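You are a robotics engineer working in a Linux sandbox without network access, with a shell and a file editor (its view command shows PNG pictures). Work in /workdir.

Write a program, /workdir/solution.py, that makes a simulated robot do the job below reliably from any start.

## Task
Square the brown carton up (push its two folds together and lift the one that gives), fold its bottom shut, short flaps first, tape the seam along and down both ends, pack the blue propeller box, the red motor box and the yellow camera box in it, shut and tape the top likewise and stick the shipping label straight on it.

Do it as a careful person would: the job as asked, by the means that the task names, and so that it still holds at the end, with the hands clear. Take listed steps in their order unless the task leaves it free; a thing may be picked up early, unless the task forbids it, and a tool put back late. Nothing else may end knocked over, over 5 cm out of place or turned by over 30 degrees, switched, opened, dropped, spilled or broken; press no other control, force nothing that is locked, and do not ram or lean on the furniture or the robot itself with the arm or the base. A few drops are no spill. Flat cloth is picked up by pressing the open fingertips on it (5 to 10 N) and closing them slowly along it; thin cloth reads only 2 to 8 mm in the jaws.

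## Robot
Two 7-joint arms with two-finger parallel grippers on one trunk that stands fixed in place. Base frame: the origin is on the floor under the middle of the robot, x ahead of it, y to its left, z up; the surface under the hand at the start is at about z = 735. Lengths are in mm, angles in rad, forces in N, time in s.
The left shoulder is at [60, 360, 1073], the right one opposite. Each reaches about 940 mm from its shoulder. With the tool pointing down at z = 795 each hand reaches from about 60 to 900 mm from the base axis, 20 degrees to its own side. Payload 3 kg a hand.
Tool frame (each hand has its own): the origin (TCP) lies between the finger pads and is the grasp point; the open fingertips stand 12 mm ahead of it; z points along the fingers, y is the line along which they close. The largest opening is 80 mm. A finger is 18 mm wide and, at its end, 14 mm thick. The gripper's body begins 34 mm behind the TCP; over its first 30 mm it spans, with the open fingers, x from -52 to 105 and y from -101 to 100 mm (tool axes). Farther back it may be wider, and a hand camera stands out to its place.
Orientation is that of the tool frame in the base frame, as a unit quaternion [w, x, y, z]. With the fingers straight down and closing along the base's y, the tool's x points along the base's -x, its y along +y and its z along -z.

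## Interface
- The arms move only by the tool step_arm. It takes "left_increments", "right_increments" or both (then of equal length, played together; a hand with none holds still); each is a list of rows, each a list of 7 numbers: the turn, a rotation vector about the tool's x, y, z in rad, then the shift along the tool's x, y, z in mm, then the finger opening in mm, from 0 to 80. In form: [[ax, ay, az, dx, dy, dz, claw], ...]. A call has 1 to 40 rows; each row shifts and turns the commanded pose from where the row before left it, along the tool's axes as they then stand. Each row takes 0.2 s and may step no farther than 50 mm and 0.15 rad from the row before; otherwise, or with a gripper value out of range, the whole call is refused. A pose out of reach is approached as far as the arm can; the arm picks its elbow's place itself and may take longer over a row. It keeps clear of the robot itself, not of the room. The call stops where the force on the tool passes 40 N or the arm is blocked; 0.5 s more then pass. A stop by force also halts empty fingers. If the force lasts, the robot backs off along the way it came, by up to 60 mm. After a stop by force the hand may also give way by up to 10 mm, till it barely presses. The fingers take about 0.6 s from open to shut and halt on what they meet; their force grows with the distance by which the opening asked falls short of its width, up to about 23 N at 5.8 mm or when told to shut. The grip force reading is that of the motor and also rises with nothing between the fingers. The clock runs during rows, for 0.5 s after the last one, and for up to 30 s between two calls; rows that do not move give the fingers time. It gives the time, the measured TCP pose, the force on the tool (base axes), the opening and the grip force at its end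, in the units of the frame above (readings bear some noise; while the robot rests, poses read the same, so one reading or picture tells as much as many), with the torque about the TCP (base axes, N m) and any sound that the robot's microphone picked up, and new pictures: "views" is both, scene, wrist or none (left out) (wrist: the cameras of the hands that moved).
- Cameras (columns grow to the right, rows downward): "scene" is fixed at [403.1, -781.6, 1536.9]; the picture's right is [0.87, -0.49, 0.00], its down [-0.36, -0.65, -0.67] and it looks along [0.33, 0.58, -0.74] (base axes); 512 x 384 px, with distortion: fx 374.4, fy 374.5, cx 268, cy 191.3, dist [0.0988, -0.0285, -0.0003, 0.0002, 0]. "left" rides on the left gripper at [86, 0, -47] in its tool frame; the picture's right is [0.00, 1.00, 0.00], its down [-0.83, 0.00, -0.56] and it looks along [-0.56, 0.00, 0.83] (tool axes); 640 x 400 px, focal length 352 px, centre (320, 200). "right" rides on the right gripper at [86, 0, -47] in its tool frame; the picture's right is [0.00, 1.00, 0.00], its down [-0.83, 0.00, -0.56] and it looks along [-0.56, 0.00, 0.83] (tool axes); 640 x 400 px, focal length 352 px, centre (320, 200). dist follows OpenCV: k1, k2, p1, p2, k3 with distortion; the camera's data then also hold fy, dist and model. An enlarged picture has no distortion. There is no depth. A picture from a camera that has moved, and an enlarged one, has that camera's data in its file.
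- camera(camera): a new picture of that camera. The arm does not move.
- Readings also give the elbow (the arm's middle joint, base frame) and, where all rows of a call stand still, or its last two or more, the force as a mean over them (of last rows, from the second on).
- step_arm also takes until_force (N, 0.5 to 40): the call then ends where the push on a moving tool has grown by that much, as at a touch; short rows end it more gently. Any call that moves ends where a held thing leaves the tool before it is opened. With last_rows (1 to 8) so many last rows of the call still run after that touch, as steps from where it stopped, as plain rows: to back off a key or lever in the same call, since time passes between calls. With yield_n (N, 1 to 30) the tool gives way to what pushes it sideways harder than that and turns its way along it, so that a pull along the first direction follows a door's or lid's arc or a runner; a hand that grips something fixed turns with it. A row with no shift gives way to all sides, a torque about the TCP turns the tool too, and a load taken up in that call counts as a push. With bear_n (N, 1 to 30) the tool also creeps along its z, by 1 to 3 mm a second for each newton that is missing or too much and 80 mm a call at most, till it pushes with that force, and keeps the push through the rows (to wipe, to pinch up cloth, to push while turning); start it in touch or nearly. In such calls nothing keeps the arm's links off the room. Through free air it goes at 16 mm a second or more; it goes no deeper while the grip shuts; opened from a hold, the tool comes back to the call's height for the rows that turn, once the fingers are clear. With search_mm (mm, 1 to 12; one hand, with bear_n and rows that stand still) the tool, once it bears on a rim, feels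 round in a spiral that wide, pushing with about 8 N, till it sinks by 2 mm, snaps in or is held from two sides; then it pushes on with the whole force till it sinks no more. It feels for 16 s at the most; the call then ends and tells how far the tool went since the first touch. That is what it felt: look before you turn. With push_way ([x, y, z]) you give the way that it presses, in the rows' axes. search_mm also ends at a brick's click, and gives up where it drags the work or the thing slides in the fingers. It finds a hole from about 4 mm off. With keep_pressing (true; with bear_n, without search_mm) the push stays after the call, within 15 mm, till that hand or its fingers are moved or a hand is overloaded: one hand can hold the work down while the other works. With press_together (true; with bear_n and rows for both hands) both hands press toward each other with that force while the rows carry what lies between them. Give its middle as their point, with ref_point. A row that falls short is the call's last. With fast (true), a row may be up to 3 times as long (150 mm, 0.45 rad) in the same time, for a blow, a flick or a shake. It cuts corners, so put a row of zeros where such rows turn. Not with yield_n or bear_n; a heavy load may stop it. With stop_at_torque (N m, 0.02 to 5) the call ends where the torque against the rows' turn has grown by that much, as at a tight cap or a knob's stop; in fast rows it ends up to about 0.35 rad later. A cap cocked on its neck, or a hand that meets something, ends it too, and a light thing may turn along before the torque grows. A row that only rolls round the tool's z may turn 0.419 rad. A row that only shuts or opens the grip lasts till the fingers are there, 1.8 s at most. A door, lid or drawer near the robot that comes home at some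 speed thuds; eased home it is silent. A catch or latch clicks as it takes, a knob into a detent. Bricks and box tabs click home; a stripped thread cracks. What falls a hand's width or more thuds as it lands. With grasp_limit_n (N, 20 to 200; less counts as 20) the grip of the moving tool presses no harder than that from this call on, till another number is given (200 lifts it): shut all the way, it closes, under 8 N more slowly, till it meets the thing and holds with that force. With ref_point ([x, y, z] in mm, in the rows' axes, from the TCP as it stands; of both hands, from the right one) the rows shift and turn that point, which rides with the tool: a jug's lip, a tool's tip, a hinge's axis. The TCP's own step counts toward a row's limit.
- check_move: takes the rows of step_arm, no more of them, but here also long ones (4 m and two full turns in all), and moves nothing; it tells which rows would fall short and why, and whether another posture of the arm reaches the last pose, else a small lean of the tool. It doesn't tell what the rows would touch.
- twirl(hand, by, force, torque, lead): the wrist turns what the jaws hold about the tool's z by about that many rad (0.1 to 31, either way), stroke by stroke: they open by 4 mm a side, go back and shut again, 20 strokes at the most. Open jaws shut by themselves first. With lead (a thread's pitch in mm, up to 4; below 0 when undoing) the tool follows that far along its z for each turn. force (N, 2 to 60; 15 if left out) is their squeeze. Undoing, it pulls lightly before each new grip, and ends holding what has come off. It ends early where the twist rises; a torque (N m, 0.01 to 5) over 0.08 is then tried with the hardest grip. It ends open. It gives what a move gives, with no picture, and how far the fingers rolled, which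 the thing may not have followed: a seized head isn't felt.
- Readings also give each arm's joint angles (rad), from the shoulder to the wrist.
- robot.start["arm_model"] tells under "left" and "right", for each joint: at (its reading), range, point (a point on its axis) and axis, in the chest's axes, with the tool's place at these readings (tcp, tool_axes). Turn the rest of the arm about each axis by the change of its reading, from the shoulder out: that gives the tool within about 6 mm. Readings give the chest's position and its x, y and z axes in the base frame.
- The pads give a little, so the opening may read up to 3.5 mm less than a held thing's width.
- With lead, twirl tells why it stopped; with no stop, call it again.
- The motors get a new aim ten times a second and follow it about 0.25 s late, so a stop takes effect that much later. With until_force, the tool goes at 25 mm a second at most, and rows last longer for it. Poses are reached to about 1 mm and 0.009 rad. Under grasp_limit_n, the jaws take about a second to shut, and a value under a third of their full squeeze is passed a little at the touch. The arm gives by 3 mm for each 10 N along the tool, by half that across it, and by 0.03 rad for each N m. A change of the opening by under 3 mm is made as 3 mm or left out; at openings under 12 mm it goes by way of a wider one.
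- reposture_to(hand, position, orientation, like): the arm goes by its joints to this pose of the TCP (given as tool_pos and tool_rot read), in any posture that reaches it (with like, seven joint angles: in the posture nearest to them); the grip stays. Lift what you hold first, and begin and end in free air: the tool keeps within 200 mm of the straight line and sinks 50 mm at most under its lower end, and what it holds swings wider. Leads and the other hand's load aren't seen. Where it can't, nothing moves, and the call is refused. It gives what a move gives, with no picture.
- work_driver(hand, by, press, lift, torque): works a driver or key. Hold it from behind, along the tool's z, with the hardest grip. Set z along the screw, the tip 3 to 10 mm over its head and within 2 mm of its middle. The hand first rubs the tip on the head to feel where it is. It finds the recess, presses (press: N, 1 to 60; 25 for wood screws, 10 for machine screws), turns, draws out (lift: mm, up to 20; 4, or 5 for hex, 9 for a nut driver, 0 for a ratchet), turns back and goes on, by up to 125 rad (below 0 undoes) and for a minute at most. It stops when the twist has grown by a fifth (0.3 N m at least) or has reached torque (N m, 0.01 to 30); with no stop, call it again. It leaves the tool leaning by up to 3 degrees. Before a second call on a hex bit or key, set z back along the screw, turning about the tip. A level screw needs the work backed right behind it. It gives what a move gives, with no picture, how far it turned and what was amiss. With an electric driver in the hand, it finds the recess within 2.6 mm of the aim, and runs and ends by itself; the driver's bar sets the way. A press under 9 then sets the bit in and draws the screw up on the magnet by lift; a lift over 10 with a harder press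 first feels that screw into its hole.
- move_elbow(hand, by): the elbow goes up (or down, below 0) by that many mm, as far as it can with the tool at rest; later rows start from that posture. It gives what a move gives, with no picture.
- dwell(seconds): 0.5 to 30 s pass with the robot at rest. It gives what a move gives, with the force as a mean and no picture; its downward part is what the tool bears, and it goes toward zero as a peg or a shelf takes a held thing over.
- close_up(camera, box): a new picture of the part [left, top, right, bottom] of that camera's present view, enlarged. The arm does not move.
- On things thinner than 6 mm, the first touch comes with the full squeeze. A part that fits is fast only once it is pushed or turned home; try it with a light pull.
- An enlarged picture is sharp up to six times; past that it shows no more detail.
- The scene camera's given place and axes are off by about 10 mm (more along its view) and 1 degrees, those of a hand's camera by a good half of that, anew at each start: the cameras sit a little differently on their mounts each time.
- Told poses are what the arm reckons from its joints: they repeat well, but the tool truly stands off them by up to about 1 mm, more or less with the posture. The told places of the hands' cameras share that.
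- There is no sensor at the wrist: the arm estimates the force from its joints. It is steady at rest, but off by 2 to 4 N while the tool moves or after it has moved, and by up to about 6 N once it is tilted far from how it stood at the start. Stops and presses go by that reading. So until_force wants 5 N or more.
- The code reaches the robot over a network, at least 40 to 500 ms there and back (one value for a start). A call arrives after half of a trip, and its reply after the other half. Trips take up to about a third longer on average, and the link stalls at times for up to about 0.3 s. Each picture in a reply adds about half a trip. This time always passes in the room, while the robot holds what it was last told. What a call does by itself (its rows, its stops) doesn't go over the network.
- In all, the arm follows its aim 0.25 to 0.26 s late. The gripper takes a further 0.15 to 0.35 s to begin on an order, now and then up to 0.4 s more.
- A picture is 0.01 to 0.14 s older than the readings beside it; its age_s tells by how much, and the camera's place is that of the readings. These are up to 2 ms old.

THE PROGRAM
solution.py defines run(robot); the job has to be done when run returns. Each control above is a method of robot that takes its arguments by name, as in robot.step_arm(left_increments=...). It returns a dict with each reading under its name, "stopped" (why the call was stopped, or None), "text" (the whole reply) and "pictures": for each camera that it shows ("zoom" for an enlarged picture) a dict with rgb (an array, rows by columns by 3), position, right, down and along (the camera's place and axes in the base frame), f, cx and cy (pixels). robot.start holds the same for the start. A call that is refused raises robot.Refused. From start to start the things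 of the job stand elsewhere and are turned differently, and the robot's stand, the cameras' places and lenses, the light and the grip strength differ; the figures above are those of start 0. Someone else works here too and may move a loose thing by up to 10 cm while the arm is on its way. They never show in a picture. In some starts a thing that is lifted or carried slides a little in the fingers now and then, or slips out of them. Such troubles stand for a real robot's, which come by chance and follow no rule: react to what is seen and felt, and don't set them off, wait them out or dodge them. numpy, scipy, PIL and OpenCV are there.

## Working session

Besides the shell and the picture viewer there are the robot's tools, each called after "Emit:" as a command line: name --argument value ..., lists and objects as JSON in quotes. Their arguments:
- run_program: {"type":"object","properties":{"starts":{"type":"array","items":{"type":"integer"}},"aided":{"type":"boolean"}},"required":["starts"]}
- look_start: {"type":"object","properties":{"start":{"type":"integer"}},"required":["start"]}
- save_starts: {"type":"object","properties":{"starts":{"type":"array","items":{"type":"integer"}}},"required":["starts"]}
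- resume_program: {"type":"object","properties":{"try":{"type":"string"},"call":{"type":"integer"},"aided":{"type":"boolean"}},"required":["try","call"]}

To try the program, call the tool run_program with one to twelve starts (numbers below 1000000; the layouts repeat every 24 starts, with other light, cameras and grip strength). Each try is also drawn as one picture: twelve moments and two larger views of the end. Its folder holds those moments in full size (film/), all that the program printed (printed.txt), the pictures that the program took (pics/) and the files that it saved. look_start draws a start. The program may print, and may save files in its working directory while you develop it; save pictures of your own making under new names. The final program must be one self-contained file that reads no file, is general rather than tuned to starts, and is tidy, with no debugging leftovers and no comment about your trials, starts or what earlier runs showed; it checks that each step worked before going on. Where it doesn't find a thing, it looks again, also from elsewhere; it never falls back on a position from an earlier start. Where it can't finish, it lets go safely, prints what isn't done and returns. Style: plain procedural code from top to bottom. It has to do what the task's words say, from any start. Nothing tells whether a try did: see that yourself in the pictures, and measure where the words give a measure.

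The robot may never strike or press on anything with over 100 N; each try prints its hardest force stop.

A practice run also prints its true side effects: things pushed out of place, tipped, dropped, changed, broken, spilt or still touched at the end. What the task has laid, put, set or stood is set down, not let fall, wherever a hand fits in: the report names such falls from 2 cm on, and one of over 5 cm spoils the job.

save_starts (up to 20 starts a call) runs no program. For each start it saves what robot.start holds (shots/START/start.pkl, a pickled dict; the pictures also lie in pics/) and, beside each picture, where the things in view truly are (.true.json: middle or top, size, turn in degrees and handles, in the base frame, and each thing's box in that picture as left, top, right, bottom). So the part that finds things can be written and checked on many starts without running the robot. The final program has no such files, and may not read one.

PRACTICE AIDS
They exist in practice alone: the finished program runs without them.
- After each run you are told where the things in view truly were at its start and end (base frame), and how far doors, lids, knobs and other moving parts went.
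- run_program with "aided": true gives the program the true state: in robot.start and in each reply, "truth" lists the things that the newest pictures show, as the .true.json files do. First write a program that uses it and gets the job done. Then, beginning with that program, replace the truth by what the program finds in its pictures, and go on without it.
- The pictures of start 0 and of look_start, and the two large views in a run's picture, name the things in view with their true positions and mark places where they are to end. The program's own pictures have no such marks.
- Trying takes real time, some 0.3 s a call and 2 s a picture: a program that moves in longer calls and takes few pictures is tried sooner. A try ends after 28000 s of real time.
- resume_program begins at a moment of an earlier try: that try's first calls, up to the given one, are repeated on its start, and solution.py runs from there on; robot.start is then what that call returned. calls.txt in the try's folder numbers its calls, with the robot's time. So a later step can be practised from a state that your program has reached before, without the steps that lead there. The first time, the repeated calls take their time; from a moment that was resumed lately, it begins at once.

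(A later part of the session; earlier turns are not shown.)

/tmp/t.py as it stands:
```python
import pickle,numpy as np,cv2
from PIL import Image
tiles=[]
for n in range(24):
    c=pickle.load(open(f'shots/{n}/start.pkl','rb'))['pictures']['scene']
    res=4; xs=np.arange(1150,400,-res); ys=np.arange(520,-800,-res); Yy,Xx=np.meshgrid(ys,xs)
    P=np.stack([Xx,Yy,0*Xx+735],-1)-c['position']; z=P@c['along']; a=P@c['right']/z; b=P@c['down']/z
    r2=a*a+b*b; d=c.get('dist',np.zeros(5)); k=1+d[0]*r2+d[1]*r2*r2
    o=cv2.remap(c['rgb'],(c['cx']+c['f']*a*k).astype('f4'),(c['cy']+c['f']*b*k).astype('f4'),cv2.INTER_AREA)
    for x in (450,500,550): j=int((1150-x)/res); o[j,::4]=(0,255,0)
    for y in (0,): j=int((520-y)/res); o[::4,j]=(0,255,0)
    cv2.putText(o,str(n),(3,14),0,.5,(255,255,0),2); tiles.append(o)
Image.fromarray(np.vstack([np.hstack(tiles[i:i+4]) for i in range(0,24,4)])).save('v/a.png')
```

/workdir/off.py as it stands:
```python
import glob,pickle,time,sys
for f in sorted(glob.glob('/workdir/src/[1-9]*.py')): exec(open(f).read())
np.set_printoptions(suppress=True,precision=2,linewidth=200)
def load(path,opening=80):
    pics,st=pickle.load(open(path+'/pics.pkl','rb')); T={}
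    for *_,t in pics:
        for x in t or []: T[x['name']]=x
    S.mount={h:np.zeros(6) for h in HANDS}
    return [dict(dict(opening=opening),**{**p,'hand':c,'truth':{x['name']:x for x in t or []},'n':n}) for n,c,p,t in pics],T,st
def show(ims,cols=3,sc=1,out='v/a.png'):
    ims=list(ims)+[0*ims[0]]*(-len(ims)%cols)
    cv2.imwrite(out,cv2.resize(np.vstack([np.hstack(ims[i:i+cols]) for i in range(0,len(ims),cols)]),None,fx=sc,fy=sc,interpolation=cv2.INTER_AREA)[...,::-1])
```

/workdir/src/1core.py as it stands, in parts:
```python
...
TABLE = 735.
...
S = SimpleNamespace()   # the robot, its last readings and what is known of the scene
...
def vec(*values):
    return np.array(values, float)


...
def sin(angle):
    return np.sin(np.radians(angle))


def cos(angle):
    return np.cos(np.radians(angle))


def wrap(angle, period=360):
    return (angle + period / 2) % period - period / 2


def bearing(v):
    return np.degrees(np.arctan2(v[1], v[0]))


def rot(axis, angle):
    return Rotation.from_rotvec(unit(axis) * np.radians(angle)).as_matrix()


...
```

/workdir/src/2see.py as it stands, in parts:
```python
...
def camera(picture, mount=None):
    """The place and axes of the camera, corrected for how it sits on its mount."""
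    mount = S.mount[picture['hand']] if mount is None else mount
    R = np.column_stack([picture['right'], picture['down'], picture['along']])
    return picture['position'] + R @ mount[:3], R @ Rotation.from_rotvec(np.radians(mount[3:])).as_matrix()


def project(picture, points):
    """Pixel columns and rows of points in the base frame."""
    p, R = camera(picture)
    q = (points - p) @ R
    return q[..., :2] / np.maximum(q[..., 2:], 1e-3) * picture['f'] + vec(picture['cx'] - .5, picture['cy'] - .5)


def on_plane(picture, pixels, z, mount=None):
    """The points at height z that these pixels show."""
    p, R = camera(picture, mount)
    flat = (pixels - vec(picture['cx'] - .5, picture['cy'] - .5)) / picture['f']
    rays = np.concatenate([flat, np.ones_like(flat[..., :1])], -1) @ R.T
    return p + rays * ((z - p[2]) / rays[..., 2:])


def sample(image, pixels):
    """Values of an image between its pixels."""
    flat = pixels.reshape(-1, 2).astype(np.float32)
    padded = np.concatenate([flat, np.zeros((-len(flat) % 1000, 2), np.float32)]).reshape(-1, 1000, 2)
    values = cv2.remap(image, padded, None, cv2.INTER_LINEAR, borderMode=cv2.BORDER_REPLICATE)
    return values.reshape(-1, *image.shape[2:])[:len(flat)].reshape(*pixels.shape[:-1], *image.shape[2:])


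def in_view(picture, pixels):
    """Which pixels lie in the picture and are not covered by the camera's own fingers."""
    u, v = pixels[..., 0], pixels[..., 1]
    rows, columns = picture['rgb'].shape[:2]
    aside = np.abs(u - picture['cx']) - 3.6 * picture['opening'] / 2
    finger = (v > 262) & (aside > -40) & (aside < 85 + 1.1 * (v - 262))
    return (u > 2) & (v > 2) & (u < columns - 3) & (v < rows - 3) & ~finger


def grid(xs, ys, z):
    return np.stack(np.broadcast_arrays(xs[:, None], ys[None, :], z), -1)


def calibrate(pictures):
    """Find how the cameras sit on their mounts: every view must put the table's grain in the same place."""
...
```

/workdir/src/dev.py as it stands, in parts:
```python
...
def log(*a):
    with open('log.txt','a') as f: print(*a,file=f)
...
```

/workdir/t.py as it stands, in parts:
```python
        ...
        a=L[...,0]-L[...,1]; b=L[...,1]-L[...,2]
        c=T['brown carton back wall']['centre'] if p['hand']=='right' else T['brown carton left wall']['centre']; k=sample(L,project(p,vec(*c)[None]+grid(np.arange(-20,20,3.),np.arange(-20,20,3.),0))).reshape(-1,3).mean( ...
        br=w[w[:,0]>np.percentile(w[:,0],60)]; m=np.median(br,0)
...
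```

View /workdir/v/a.png

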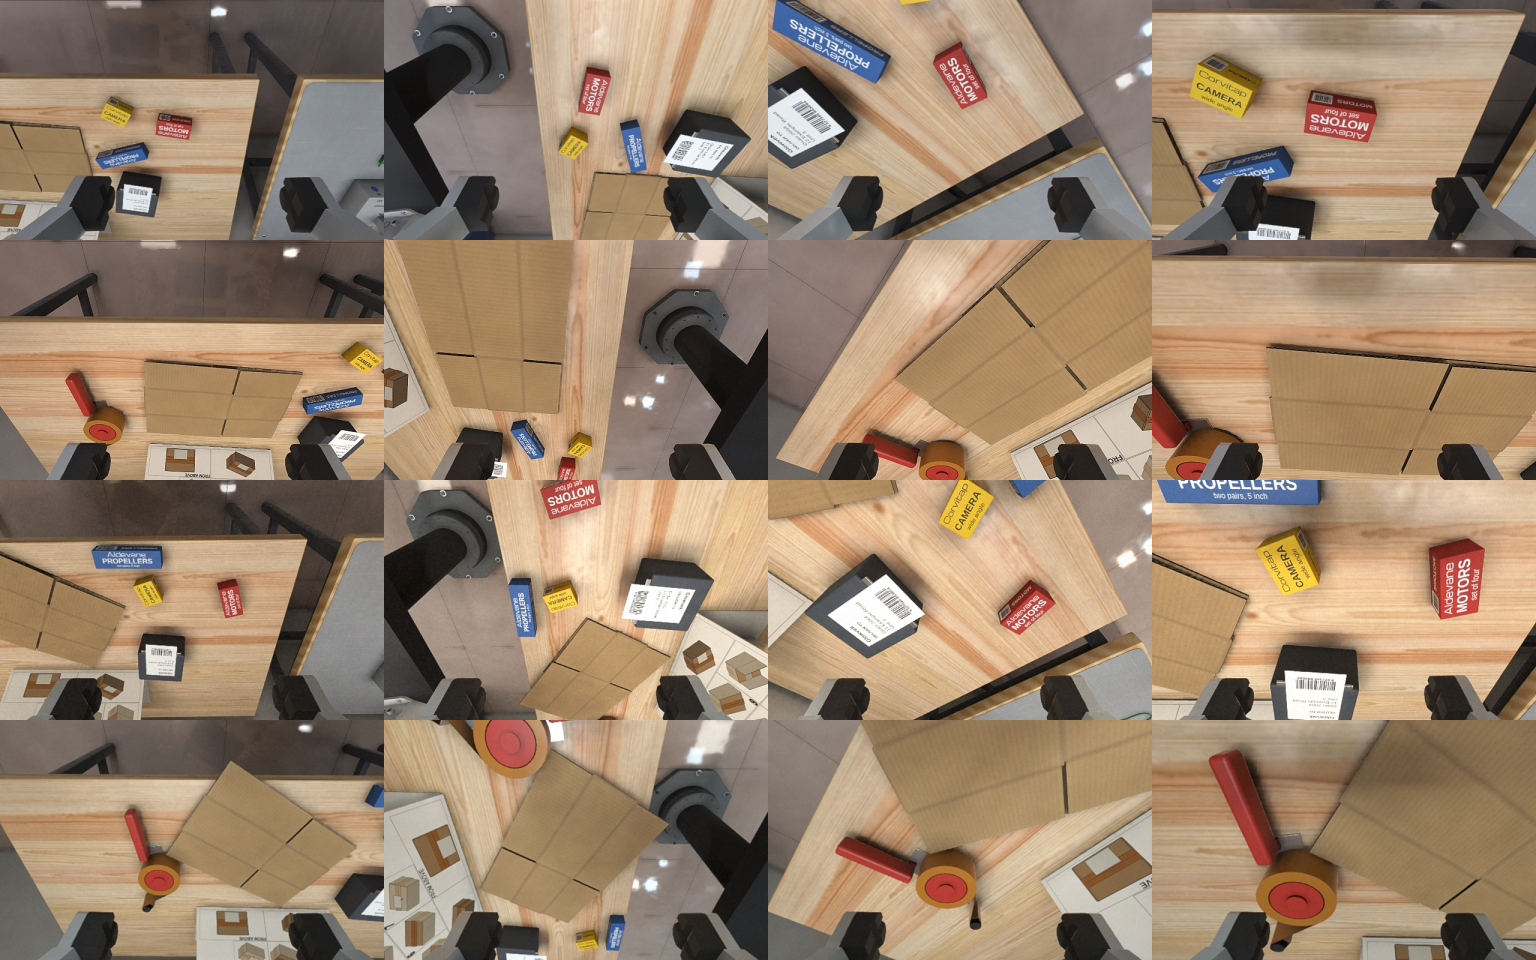

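```bash
cd /workdir; sed -i "s/else T\['brown carton left wall'\]/else T['brown carton']/" t.py; python3 t.py | tail -4
```

```text
19 l wood [212. 178. 140.] 0.17 0.24 card [167. 135.  95.] 0.21 0.35  b -0.14 -0.19 r 0.47 0.06 y 0.17 1.01
19 r wood [205. 176. 143.] 0.16 0.21 card [170. 143. 103.] 0.17 0.33 
20 l wood [202. 166. 133.] 0.20 0.23 card [165. 130.  92.] 0.24 0.35  b -0.11 -0.20 r 0.45 0.10 y 0.20 1.11
20 r wood [218. 178. 145.] 0.20 0.20 card [175. 137.  99.] 0.24 0.32 
```

View /workdir/v/a.png

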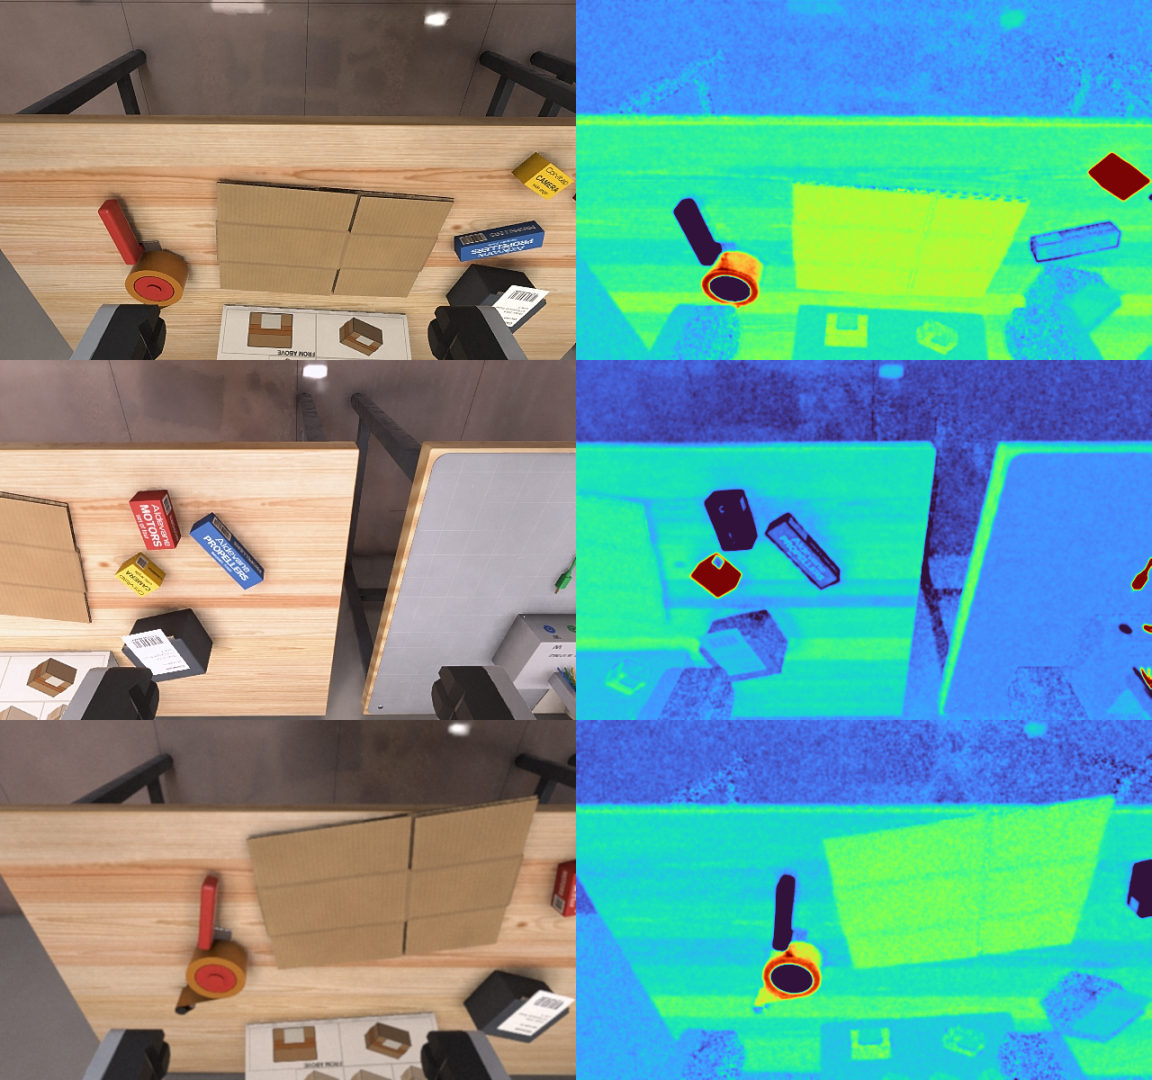

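```bash
cd /workdir; cat > src/3find.py <<'E'

# ---------------------------------------------------------------- finding things

def shades(picture):
    return np.log(picture['rgb'].astype(np.float32) + 20)


def colour_mask(picture, colour):
    red, green, blue = cv2.split(cv2.GaussianBlur(shades(picture), (0, 0), 1))
    mask = {'blue': (blue - red > .2) & (blue - green > .08),
            'red': (red - green > .4) & (red - green > 2.2 * (green - blue)),
            'yellow': (green - blue > .5) & (green - blue > 2.6 * (red - green)),
            'tape': (red - blue > .8) & (red - green > .25) & (green - blue > red - green),
            'dark': np.maximum(red, blue) < np.percentile(red, 90) - 1}[colour]
    return mask.astype(np.uint8)


def blobs(picture, mask, z):
    """Outlines of a mask's patches, largest first, with their middles and areas at height z."""
    mask = cv2.morphologyEx(mask, cv2.MORPH_CLOSE, np.ones((5, 5)))
    found = []
    for contour in cv2.findContours(mask, cv2.RETR_EXTERNAL, cv2.CHAIN_APPROX_SIMPLE)[0]:
        hull = cv2.convexHull(contour)[:, 0]
        if cv2.contourArea(contour) > 60:
            points = on_plane(picture, hull.astype(float), z)[:, :2].astype(np.float32)
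            found.append((hull, vec(*cv2.minAreaRect(points)[0]), cv2.contourArea(points)))
    return sorted(found, key=lambda blob: -blob[2])


def filled(picture, hulls):
    image = np.zeros(picture['rgb'].shape[:2], np.float32)
    for hull in hulls:
        cv2.fillConvexPoly(image, hull, 1)
    return image


def loop(points):
    return [(vec(*a), vec(*b)) for a, b in zip(points, [*points[1:], points[0]])]


def rectangle(x0, x1, y0, y1, z):
    return loop([(x0, y0, z), (x1, y0, z), (x1, y1, z), (x0, y1, z)])


def cuboid(x0, x1, y0, y1, z0, z1):
    """The edges of a block; each names the outward normals of the faces that it bounds."""
    edges = rectangle(x0, x1, y0, y1, z1)
    normals = [-Y, X, Y, -X]
    for k, (a, b) in enumerate(rectangle(x0, x1, y0, y1, z0)):
        edges += [(a, b, normals[k]), (a, a + Z * (z1 - z0), normals[k], normals[k - 1])]
    return edges


def placed(places, points):
    """Points of a model at each of the places."""
    c, s = cos(places[:, 2:]), sin(places[:, 2:])
    x, y, z = points.T
    return np.stack(np.broadcast_arrays(places[:, :1] + c * x - s * y, places[:, 1:2] + s * x + c * y, z), -1)


def fit(picture, image, edges, guess, span, turn, contrast=.2):
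    """The place near the guess where a model's edges best match an image's, and the share that match."""
    starts = np.array([edge[0] for edge in edges])
    ends = np.array([edge[1] for edge in edges])
    lengths = np.linalg.norm(ends - starts, axis=1)
    counts = np.ceil(lengths * 110 / lengths.sum()).astype(int)
    which = np.repeat(np.arange(len(edges)), counts)
    along = np.concatenate([(np.arange(n) + .5) / n for n in counts])[:, None]
    points = starts[which] * (1 - along) + ends[which] * along
    ahead = points + (ends - starts)[which] / lengths[which, None]
    faces = np.array([[*edge[2:], Z, Z][:2] if len(edge) != 3 else [edge[2]] * 2 for edge in edges])[which]
    eye = camera(picture)[0]
    pixel = np.linalg.norm(placed(vec(*guess)[None], points)[0].mean(0) - eye) / picture['f']
    radius = np.linalg.norm(points[:, :2], axis=1).max()

    def rate(places, slopes):
        world = placed(places, points)
        pixels = project(picture, world)
        run = project(picture, placed(places, ahead)) - pixels
        run /= np.linalg.norm(run, axis=-1, keepdims=True) + 1e-9
        gx, gy = (sample(slope, pixels).reshape(*pixels.shape[:2], -1) for slope in slopes)
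        across = np.sqrt(np.mean((gy * run[..., :1] - gx * run[..., 1:]) ** 2, -1))
        lengthwise = np.sqrt(np.mean((gx * run[..., :1] + gy * run[..., 1:]) ** 2, -1))
        normals = [placed(places * Z, faces[:, k]) for k in (0, 1)]
        facing = np.maximum(*[((eye - world) * n).sum(-1) for n in normals]) > 0
        seen = facing & in_view(picture, pixels)
        match = (across / (across + contrast) - .6 * lengthwise / (lengthwise + contrast)) * seen
        return match.sum(1) / facing.sum(1), (match > .25).sum(1) / facing.sum(1)

    def lattice(reach, step):
        return np.arange(-np.ceil(reach / step), np.ceil(reach / step) + 1) * step

    step = max(span / 14, 2 * pixel)
    offsets = np.meshgrid(lattice(span, step), lattice(span, step), lattice(turn, np.degrees(1.5 * step / radius)))
    best = (guess + np.stack(offsets, -1).reshape(-1, 3))[:, None]
    around = np.stack(np.meshgrid(*[[0, -1, 1]] * 3), -1).reshape(-1, 3) * vec(1, 1, np.degrees(1 / radius))
    while step > pixel / 8:
        blur = max(.6 * step / pixel, 1)
        smooth = cv2.GaussianBlur(image, (0, 0), blur)
        slopes = [cv2.Sobel(smooth, -1, *order) * blur * .31 for order in ((1, 0), (0, 1))]
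        if best.shape[1] == 1:
            scores = np.concatenate([rate(part, slopes)[0] for part in np.array_split(best[:, 0], len(best) // 2000 + 1)])
            best = best[np.argsort(-scores)[:40], 0]
        step /= 2
        for _ in range(2):
            tries = best[:, None] + around * step
            scores = rate(tries.reshape(-1, 3), slopes)[0].reshape(len(best), -1)
            best = tries[np.arange(len(best)), scores.argmax(1)]
        best = best[np.argsort(-scores.max(1))[:max(len(best) // 2, 3)]]
    return best[0], rate(best[:1], slopes)[1][0]


def find_table(picture):
    """The x of the table's front edge and the y of its left end, from a camera above the table."""
    def drop(points, axis):
        pixels = project(picture, points)
        light = np.where(in_view(picture, pixels), sample(shades(picture)[..., 0], pixels), np.nan)
        light = np.moveaxis(light, axis, 0)
        return np.median(np.nan_to_num(light[:-8] - light[8:])[:, np.isfinite(light).mean(0) > .5], axis=1)

    xs, ys = np.arange(650, 350, -1.), np.arange(200, 640.)
    edge = xs[4 + drop(grid(xs, np.arange(-100, 280, 5.), TABLE), 0).argmax()]
    fall = drop(grid(np.arange(edge + 20, edge + 230, 5.), ys, TABLE), 1)
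    return edge, ys[4 + np.argmax(fall > .6 * fall.max())]


BOXES = {'blue': (140, 40, 30), 'red': (85, 45, 35), 'yellow': (60, 45, 35)}


def find_box(picture, colour):
    """The place of a box on the table and its length, width and height as it lies."""
    a, b, c = BOXES[colour]
    for hull, middle, area in blobs(picture, colour_mask(picture, colour), TABLE + c / 2):
        if middle[0] > S.edge - 20 and -330 < middle[1] < S.end + 10 and .6 * b * c < area < 4 * a * b:
            results = []
            for size in ((a, b, c), (a, c, b), (b, c, a)):
                edges = cuboid(-size[0] / 2, size[0] / 2, -size[1] / 2, size[1] / 2, TABLE, TABLE + size[2])
                place, share = fit(picture, filled(picture, [hull]), edges, vec(*middle, 0), 14, 90)
                corners = project(picture, placed(place[None], np.array([edge[0] for edge in edges]))[0])
                model, seen = filled(picture, [cv2.convexHull(corners.round().astype(np.int32))]), filled(picture, [hull])
                results.append(((model * seen).sum() / np.maximum(model, seen).sum() + .04 * (size[2] == c), place, size))
            overlap, place, size = max(results, key=lambda result: result[0])
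            S.q = [round(float(r[0]), 2) for r in results]
            if overlap > .8:
                return place, size


HANDLE = cuboid(-153, -26, -27.5, -6.5, 752, 776)
HUB = loop([(35.5 + 33 * cos(a), 9 + 33 * sin(a), 793) for a in range(0, 360, 20)])


def find_gun(picture):
    """The place of the tape gun, from its red handle and hub."""
    parts = [blob for blob in blobs(picture, colour_mask(picture, 'red'), 780) if blob[1][1] < -300 and blob[2] > 1200][:2]
    if len(parts) == 2:
        lengths = [max(cv2.minAreaRect(on_plane(picture, p[0] * 1., 780)[:, :2].astype(np.float32))[1]) for p in parts]
        hub, handle = (parts[k][1] for k in np.argsort(lengths))
        yaw = bearing(hub - handle) - 12
        guess = vec(*hub - rot(Z, yaw)[:2, :2] @ vec(35.5, 9), yaw)
        place, share = fit(picture, filled(picture, [part[0] for part in parts]), HANDLE + HUB, guess, 20, 12)
        S.q = share
        if share > .45:
            return place


LABEL = rectangle(-57, 57, -38, 38, 810)


def find_label(picture):
    """The place of the label on its feeder; its forward axis points from the free end to the feeder."""
    u, v = np.meshgrid(*map(np.arange, picture['rgb'].shape[1::-1]))
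    x, y, _ = np.moveaxis(on_plane(picture, np.dstack([u, v]), TABLE), -1, 0)
    mask = colour_mask(picture, 'dark') * in_view(picture, np.dstack([u, v])) * (x > S.edge + 30) * (y < S.end - 8)
    for hull, middle, area in blobs(picture, cv2.morphologyEx(mask.astype(np.uint8), cv2.MORPH_OPEN, np.ones((5, 5))), 790)[:3]:
        if area > 6000:
            place, share = fit(picture, shades(picture), LABEL, vec(*middle, 0), 60, 60, contrast=.5)
            S.q = share
            if share > .6:
                return place


FLAT = rectangle(-137, 137, -290, 120, 745) + [(vec(s * 51, -50, 747), vec(s * 137, -50, 747)) for s in (-1, 1)]


def find_flat(picture, guess, span, turn):
    """The place of the flat carton: the middle of its lower long wall, facing its top flaps."""
    place, share = fit(picture, shades(picture), FLAT, guess, span, turn)
    S.q = share
    if share > .5:
        return place
E
cat > t.py <<'E'
exec(open('off.py').read())
def err(p,t,dy=0,per=360): return None if p is None else (p-vec(*t['centre'][:2],0)+Z*(wrap(p[2]-t['yaw']-dy,per)-p[2])).round(1)
for n in (5,12,19,20):
    P,T,_=load(f'runs/036_start{n}'); calibrate(P); L,R=P[0::2],P[1::2]
    e1=find_table(L[0]); e2=find_table(L[1]); S.edge,S.end=e2[0],e1[1]; print(n,e1,e2)
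    for c,nm in(('blue','blue propeller box'),('red','red motor box'),('yellow','yellow camera box')):
        o=[]
        for p in (L[0],L[1],L[3]):
            S.q=None; t=time.time(); r=find_box(p,c); o+=[r and err(r[0],T[nm],0,180),r and r[1][2],S.q]
        print('  ',c,*o,round(time.time()-t,1))
    print('   label',*[(err(find_label(p),T['shipping label'],90),round(S.q,2)) for p in L[:2]])
    if 'red tape gun' in T: print('   gun',*[(err(find_gun(p),T['red tape gun']),S.q) for p in (R[0],R[2],R[3])])
    t=time.time()
    if 'brown carton' in T: print('   flat',*[(err(find_flat(p,vec(S.edge+190,-170,0),150,40),T['brown carton'],90),round(S.q,2)) for p in R[:2]],time.time()-t)
E
python3 t.py 2>&1 | sed 's/np.float64//g; s/array//g'
```

```text
numpy/_core/fromnumeric.py:3860: RuntimeWarning: Mean of empty slice.
  return _methods._mean(a, axis=axis, dtype=dtype,
numpy/_core/_methods.py:136: RuntimeWarning: invalid value encountered in divide
  ret = um.true_divide(
5 ((508.0), (347.0)) ((509.0), (204.0))
   blue [5.8 1.4 5. ] 30 [0.9, 0.85, 0.23] [ 0.9 -1.2  0.4] 30 [0.98, 0.72, 0.44] [ 1.3 -0.8 -1. ] 30 [0.94, 0.87, 0.24] 3.2
   red [1.  1.4 2.8] 35 [0.97, 0.94, 0.41] [-1.2 -0.6  1.2] 35 [0.97, 0.73, 0.78] [-0.2  0.6  1. ] 35 [1.02, 0.95, 0.42] 6.0
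   yellow [ 1.3 -0.2  0.4] 35 [0.93, 0.91, 0.68] [ 0.8 -1.4  1.7] 35 [0.95, 0.85, 0.8] [ 1.2 -0.1 -0.1] 35 [1.01, 0.93, 0.69] 4.7
Traceback (most recent call last):
  File "/workdir/t.py", line 11, in <module>
    print('   label',*[(err(find_label(p),T['shipping label'],90),round(S.q,2)) for p in L[:2]])
                                                                  ~~~~~^^^^^^^
TypeError: type list doesn't define __round__ method
```

```bash
cd /workdir; cat > t.py <<'E'
exec(open('off.py').read())
def draw(p,edges,place,im=None):
    im=p['rgb'].copy() if im is None else im
    for e in edges:
        a,b=project(p,placed(vec(*place)[None],np.array(e[:2]))[0]); cv2.line(im,tuple((a*16).astype(int)),tuple((b*16).astype(int)),(0,255,0),1,cv2.LINE_AA,4)
    return im
ims=[]
for n in (5,20):
    P,T,_=load(f'runs/036_start{n}'); calibrate(P); L,R=P[0::2],P[1::2]
    tp=lambda nm,d=0:(*T[nm]['centre'][:2],T[nm]['yaw']+d)
    for p in (L[0],R[3]):
        im=draw(p,LABEL,tp('shipping label',90)); draw(p,FLAT,tp('brown carton',90),im)
        if 'red tape gun' in T: draw(p,HANDLE+HUB,tp('red tape gun'),im)
        for c,nm in(('blue','blue propeller box'),('red','red motor box')):
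            a,b,h=BOXES[c]; draw(p,cuboid(-a/2,a/2,-b/2,b/2,735,735+h),tp(nm),im)
        m=sum(colour_mask(p,c)[...,None]*np.array(k) for c,k in(('blue',(0,0,255)),('red',(255,0,0)),('yellow',(255,255,0)),('tape',(0,128,0)),('dark',(60,60,60))))
        ims+=[im,np.clip(m,0,255).astype('u1')]
show(ims,2,.9)
E
python3 t.py
```

```text
(no output)
```

View /workdir/v/a.png

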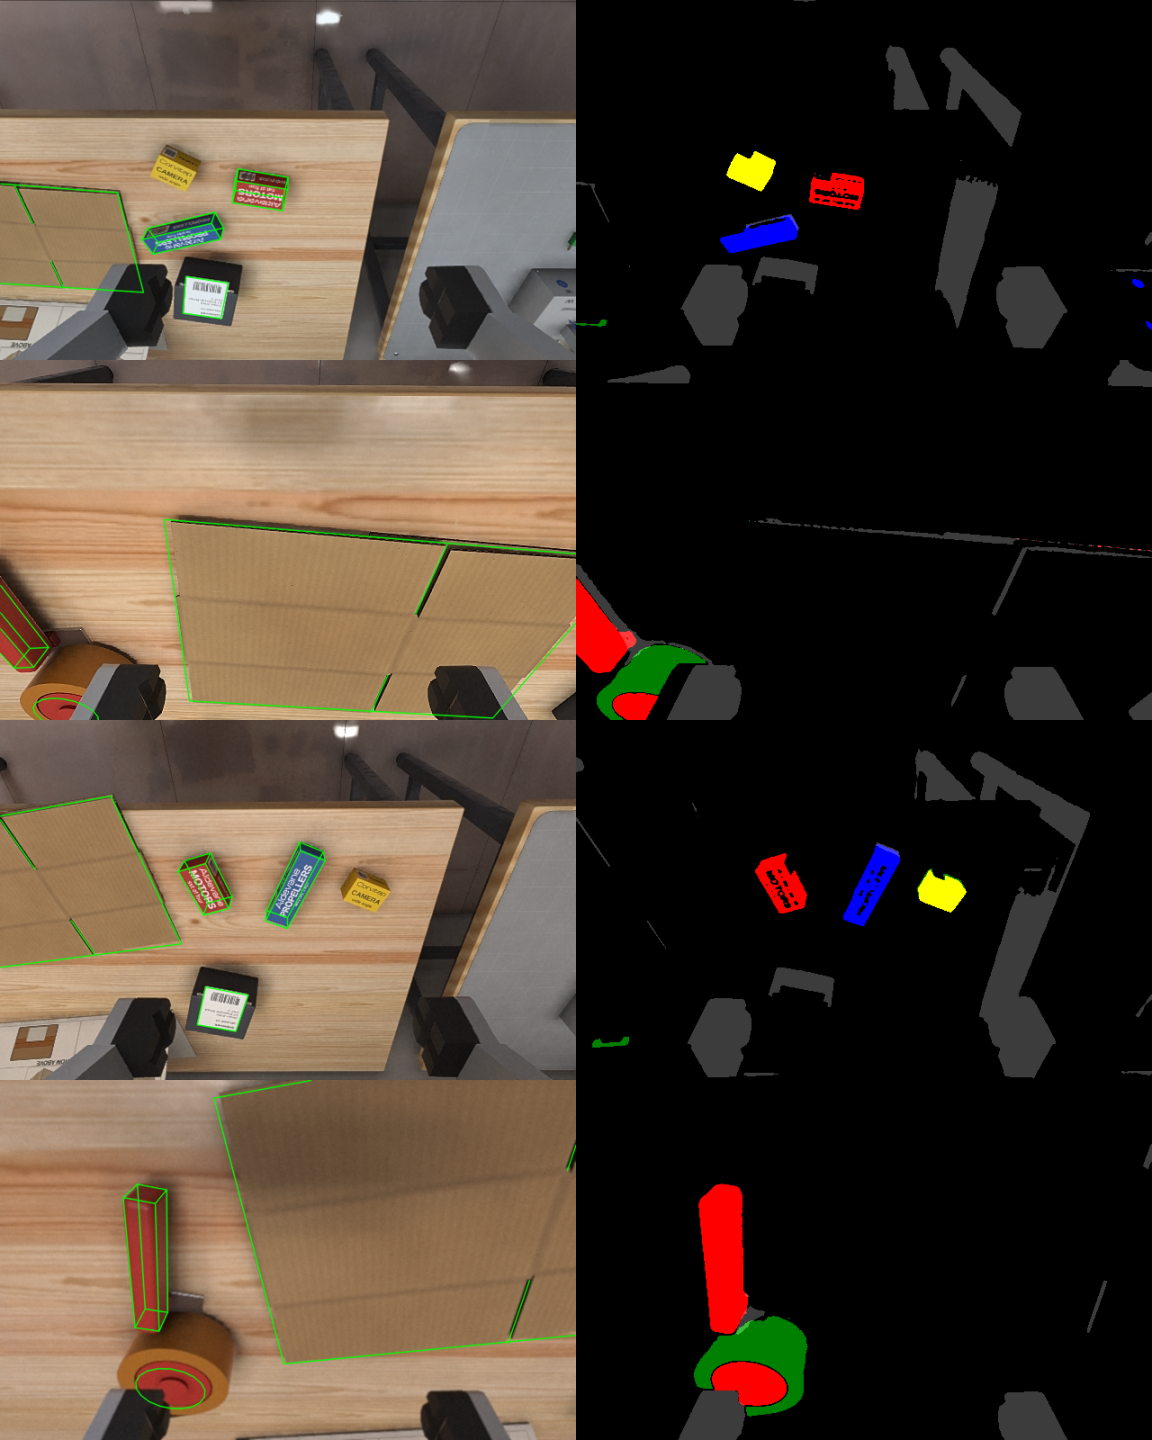

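```bash
cd /workdir; python3 - <<'E'
import re
s=open('src/3find.py').read()
s=s.replace("""    red, green, blue = cv2.split(cv2.GaussianBlur(shades(picture), (0, 0), 1))
    mask = {'blue': (blue - red > .2) & (blue - green > .08),
            'red': (red - green > .4) & (red - green > 2.2 * (green - blue)),
            'yellow': (green - blue > .5) & (green - blue > 2.6 * (red - green)),
            'tape': (red - blue > .8) & (red - green > .25) & (green - blue > red - green),
            'dark': np.maximum(red, blue) < np.percentile(red, 90) - 1}[colour]
""","""    red, green, blue = cv2.split(cv2.GaussianBlur(shades(picture), (0, 0), 1))
    mask = {'blue': (blue - red > .2) & (blue - green > .08),
            'red': (red - green > .4) & (red - green > 2.2 * (green - blue)),
            'yellow': (green - blue > .5) & (green - blue > 2.6 * (red - green)),
            'tape': (red - blue > .8) & (red - green > .25) & (green - blue > red - green),
            'white': (red - blue < .16) & (blue > np.percentile(red, 90) - .3)}[colour]
""")
a=s.index("def find_table"); b=s.index("BOXES =")
s=s[:a]+'''def table_rim(picture, points):
    """How far the light falls across each of the rows of points, in the median."""
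    pixels = project(picture, points)
    light = np.where(in_view(picture, pixels), sample(shades(picture)[..., 0], pixels), np.nan)
    return np.median(np.nan_to_num(light[:-8] - light[8:]), axis=1)


def find_table(from_above, from_front):
    """The x of the table's front edge and the y of its left end."""
    xs, ys = np.arange(from_above['position'][0], 350, -1.), np.arange(200, 600.)
    edge = xs[4 + table_rim(from_above, grid(xs, np.arange(-50, 280, 5.), TABLE)).argmax()]
    fall = table_rim(from_front, grid(np.arange(edge + 20, edge + 230, 5.), ys, TABLE).swapaxes(0, 1))
    return edge, ys[4 + np.argmax(fall > .7 * fall.max())]


'''+s[b:]
a=s.index("            results = []\n"); b=s.index("HANDLE =")
s=s[:a]+'''            patch, results = filled(picture, [hull]), []
            for size in ((a, b, c), (a, c, b), (b, c, a)):
                edges = cuboid(-size[0] / 2, size[0] / 2, -size[1] / 2, size[1] / 2, TABLE, TABLE + size[2])
                place, share = fit(picture, np.dstack([shades(picture), patch]), edges, vec(*middle, 0), 14, 90)
                corners = project(picture, placed(place[None], np.array([edge[0] for edge in edges]))[0])
                model = filled(picture, [cv2.convexHull(corners.round().astype(np.int32))])
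                results.append(((model * patch).sum() / np.maximum(model, patch).sum(), place, size))
                if results[0][0] > .88:
                    break
            overlap, place, size = max(results, key=lambda result: result[0] + .06 * (result[2][2] == c))
            S.q = [round(float(r[0]), 2) for r in results]
            if overlap > .75:
                return place, size


'''+s[b:]
s=s.replace("35.5 + 33 * cos(a), 9 + 33 * sin(a)","35.5 + 38 * cos(a), 9 + 38 * sin(a)")
a=s.index("    u, v = np.meshgrid(*map"); b=s.index("FLAT =")
s=s[:a]+'''    for hull, middle, area in blobs(picture, colour_mask(picture, 'white'), 810):
        if S.edge + 80 < middle[0] < S.edge + 520 and -250 < middle[1] < S.end and 4000 < area < 13000:
            place, share = fit(picture, shades(picture), LABEL, vec(*middle, 0), 25, 60, contrast=.4)
            S.q = share
            if share > .6:
                return place


'''+s[b:]
open('src/3find.py','w').write(s)
s=open('src/2see.py').read()
s=s.replace("finger = (v > 262) & (aside > -40) & (aside < 85 + 1.1 * (v - 262))","finger = (v > 280) & (aside > -25) & (aside < 90 + (v - 280))")
open('src/2see.py','w').write(s)
E
cat > t.py <<'E'
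exec(open('off.py').read())
def err(p,t,dy=0,per=360): return None if p is None else (p-vec(*t['centre'][:2],0)+Z*(wrap(p[2]-t['yaw']-dy,per)-p[2])).round(1)
for n in (5,12,19,20):
    P,T,_=load(f'runs/036_start{n}'); calibrate(P); L,R=P[0::2],P[1::2]
    S.edge,S.end=find_table(L[1],L[0]); print(n,S.edge,S.end)
    for c,nm in(('blue','blue propeller box'),('red','red motor box'),('yellow','yellow camera box')):
        o=[]
        for p in (L[0],L[1],L[3]):
            S.q=None; t=time.time(); r=find_box(p,c); o+=[r and err(r[0],T[nm],0,180),r and r[1][2],S.q]
        print('  ',c,*o,round(time.time()-t,1))
    S.q=0
    print('   label',*[(err(find_label(p),T['shipping label'],90),round(S.q,2)) for p in L[:3]])
    if 'red tape gun' in T: print('   gun',*[(err(find_gun(p),T['red tape gun']),round(S.q,2)) for p in (R[0],R[2],R[3])])
    t=time.time()
    if 'brown carton' in T: print('   flat',*[(err(find_flat(p,vec(S.edge+190,-170,0),150,40),T['brown carton'],90),round(S.q,2)) for p in R[:2]],round(time.time()-t))
E
python3 t.py 2>&1 | sed 's/np.float64//g; s/array//g'
```

```text
5 509.70000000000005 348.0
   blue [0.4 1.8 0.1] 30 [0.84, 0.83, 0.2] [0.2 0.7 0.4] 30 [0.94] [0.8 0.3 0.6] 30 [0.9] 1.5
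   red [-0.5  0.8  0.4] 35 [0.92] [-0.2  0.   0.3] 35 [0.94] [-0.5  0.5  0.5] 35 [0.97] 2.2
   yellow [0.5 0.2 0.4] 35 [0.9] [ 0.5 -0.1  0.9] 35 [0.89] [0.7 0.1 0.7] 35 [0.96] 1.8
   label (([-0.1,  1.8,  0.4]), (1.0)) (([0. , 1.2, 0.6]), (0.88)) (([-0.1,  1.3,  0.9]), (0.77))
   gun (None, (0.27)) (None, (0.34)) (None, (0.06))
   flat (([ 4.9, -0.9, -0.4]), (0.61)) (([ 1.2, -1.6, -0.1]), (0.53)) 5
12 463.4 297.0
   blue [-0.4 -0.3  0.1] 30 [0.87, 0.85, 0.26] [ 0.3 -0.1 -0.1] 30 [0.88] [-0.1 -0.2  0.1] 30 [0.94] 1.9
   red [ 0.7 -0.5 -1.3] 35 [0.97] [ 0.7 -0.6 -1.2] 35 [0.97] [ 0.1 -0.7 -0.3] 35 [0.99] 1.1
   yellow [ 0.3 -0.5  0.2] 35 [0.81, 0.8, 0.63] [ 0.5 -0.7 -0.3] 35 [0.78, 0.77, 0.64] [-0.2 -1.1  0.6] 35 [0.94] 0.5
   label (None, (0.18)) (None, (0.45)) (None, (0.45))
   gun (([-0.6,  2.3,  1.4]), (0.64)) (None, (0.2)) (None, (0.2))
   flat (([-1.9, -2.2,  1. ]), (0.75)) (None, (0.46)) 3
19 463.5 447.0
   blue [-1.2  0.9 -0.5] 30 [0.91] [-1.2  0.4 -0.5] 30 [0.87, 0.84, 0.31] [-1.1  1.  -0.3] 30 [0.97] 2.9
   red [ 0.1  0.1 -0.3] 35 [0.95] [ 0.3  0.3 -0.6] 35 [0.98] [ 0.3  0.5 -0.2] 35 [0.96] 1.6
   yellow [ 0.5 -0.5 -1. ] 35 [0.92] [-0.  -0.4 -1. ] 35 [0.88] [ 0.  -0.2 -0.1] 35 [0.95] 1.1
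   label (([-0.3, -0.4,  0.2]), (1.0)) (([-0. , -0.1,  0.3]), (0.98)) (([-0.2, -0. ,  0.3]), (1.0))
   gun (([-4.8, -0. ,  0.5]), (0.72)) (([-3.1,  1.1,  1.5]), (0.67)) (None, (0.43))
   flat (([-2.9, -3.5, -0.1]), (0.72)) (([-2.5, -3.9, -0.7]), (0.61)) 3
20 458.9 448.0
   blue [-1.9  0.8 -0.3] 30 [0.86, 0.87, 0.41] [-2.2  0.2 -0. ] 30 [0.88] [-2.7  0.6 -0.3] 30 [0.93] 2.0
   red [-0.8  0.8 -0.4] 35 [0.94] [-1.3 -0.4  0.1] 35 [0.92] [-1.7  0.4  0.3] 35 [0.98] 1.4
   yellow [-0.7  1.3 -1.3] 35 [0.91] [ 0.9  2.7 -2.9] 35 [0.9] [-1.   0.8 -0.6] 35 [0.95] 1.2
   label (([-1.2,  0.6,  0.3]), (1.0)) (([-0.9,  0. ,  0.2]), (0.98)) (([-0.8, -0.5, -0. ]), (1.0))
   gun (([-4. ,  3.4,  0.5]), (0.89)) (([-2.5,  3.9,  3.2]), (0.6)) (None, (0.37))
   flat (([ 3. , -2.2, -0.9]), (0.64)) (([ 1. , -1.7, -1. ]), (0.52)) 3
```

```bash
cd /workdir; cat >> off.py <<'E'
def draw(p,edges,place,im=None,col=(0,255,0)):
    im=p['rgb'].copy() if im is None else im
    for e in edges:
        a,b=project(p,placed(vec(*place)[None],np.array(e[:2]))[0]); cv2.line(im,tuple((a*16).astype(int)),tuple((b*16).astype(int)),col,1,cv2.LINE_AA,4)
    return im
def err(p,t,dy=0,per=360): return None if p is None else (p-vec(*t['centre'][:2],0)+Z*(wrap(p[2]-t['yaw']-dy,per)-p[2])).round(1)
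def ortho(p,place,z,xr,yr,res=.4,st=20):
    xs,ys=np.arange(*xr,res),np.arange(yr[1],yr[0],-res); G=grid(xs,ys,z).swapaxes(0,1); W=placed(vec(*place)[None],G.reshape(-1,3))[0].reshape(G.shape)
    o=sample(p['rgb'],project(p,W)).copy(); g=o.copy()
    if st:
        for v in range(-600,600,st): cv2.line(g,(int((v-xs[0])/res),0),(int((v-xs[0])/res),3000),(0,255,0) if v else (0,0,255)); cv2.line(g,(0,int((ys[0]-v)/res)),(3000,int((ys[0]-v)/res)),(0,255,0) if v else (0,0,255))
    return cv2.addWeighted(o,.7,g,.3,0)
E
cat > t.py <<'E'
exec(open('off.py').read())
ims=[];data=[]
for n in (5,12,19,20):
    P,T,_=load(f'runs/036_start{n}'); calibrate(P); L,R=P[0::2],P[1::2]; S.edge,S.end=find_table(L[1],L[0])
    if n in(5,12):
        ims.append(draw(L[0],rectangle(S.edge,1000,-900,S.end,735),(0,0,0)))
    if n==12: ims.append(L[0]['rgb']*colour_mask(L[0],'white')[...,None])
    t=T['red tape gun']; pl=(*t['centre'][:2],t['yaw']); print(n,pl)
    if n!=5:
        p=R[2] if n!=12 else R[0]
        ims.append(cv2.resize(np.vstack([ortho(p,pl,z,(-170,170),(-70,70),.53) for z in(776,793)]),(640,400)))
show(ims,2,1)
E
python3 t.py
```

```text
5 (791.0, -652.0, 5.0)
12 (659.0, -662.0, -2.0)
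19 (670.0, -484.0, 8.0)
20 (710.0, -517.0, -12.0)
```

View /workdir/v/a.png

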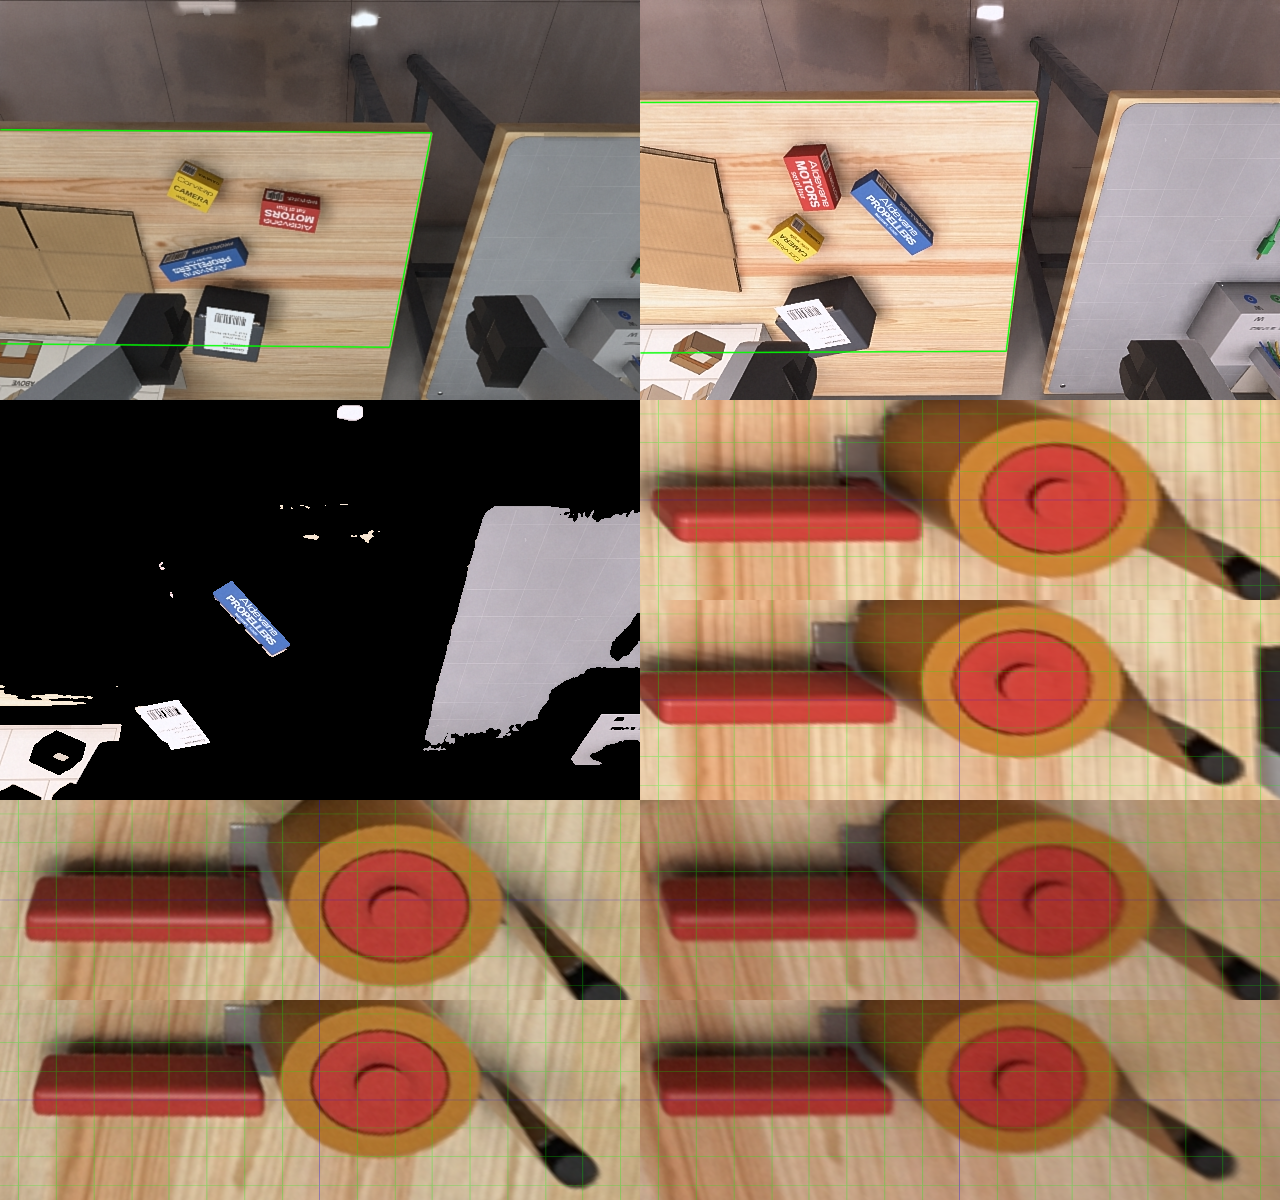

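```bash
cd /workdir; cat > t.py <<'E'
exec(open('off.py').read())
from scipy.optimize import minimize
data=[]
for n in (5,12,19,20):
    P,T,_=load(f'runs/036_start{n}'); calibrate(P); t=T['red tape gun']; pl=vec(*t['centre'][:2],t['yaw'])
    for p in P[1::2]:
        red,g,b=cv2.split(cv2.GaussianBlur(shades(p),(0,0),1)); m=colour_mask(p,'red').astype('f4')
        data.append((p,dict(S.mount),pl,cv2.GaussianBlur(m,(0,0),1.5)))
def part(pts,p,pl,m):
    px=project(p,placed(pl[None],pts)[0]).astype('f4'); h=cv2.convexHull(px)[:,0]; c=h.mean(0)
    if not in_view(p,px).all(): return []
    o=[]
    for a,b in zip(h,np.roll(h,-1,0)):
        L=np.linalg.norm(b-a)
        if L>3: o.append((L,np.abs(sample(m,a+(b-a)*np.linspace(.2,.8,7)[:,None])-.5).mean()))
    o=np.array(o); return [(o[:,0]@o[:,1])/o[:,0].sum()]
def cost(f):
    r=[]
    for p,mt,pl,m in data: S.mount=mt; r+=part(f,p,pl,m)
    return np.mean(r)
hub=lambda x:np.array([(x[0]+x[2]*cos(a),x[1]+x[2]*sin(a),x[3]) for a in range(0,360,20)])
r=minimize(lambda x:cost(hub(x)),[35,9.5,37,791],method='Powell',options=dict(xtol=.01,ftol=.003,direc=np.eye(4))); print(r.x,r.fun)
hd=lambda x:np.array([(u,w,z) for u in x[:2] for w in x[2:4] for z in(764-x[4],764+x[4])])
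r=minimize(lambda x:cost(hd(x)),[-153,-28,-27,-7,14],method='Nelder-Mead',options=dict(initial_simplex=np.vstack([np.zeros(5),3*np.eye(5)])+[-153,-28,-27,-7,14],xatol=.1,fatol=.001)); print(r.x,r.fun)
P,T,_=load('runs/036_start5'); calibrate(P); t=T['brown carton']; pl=(*t['centre'][:2],t['yaw']+90)
show([ortho(P[k],pl,745,(-160,160),(-310,140),.6) for k in(1,3,7)],3)
E
python3 t.py
```

```text
[ 33.76  10.55  35.63 789.76] 0.14644149
[-152.51  -25.8   -26.92   -7.95   14.56] 0.14652377367019653
```

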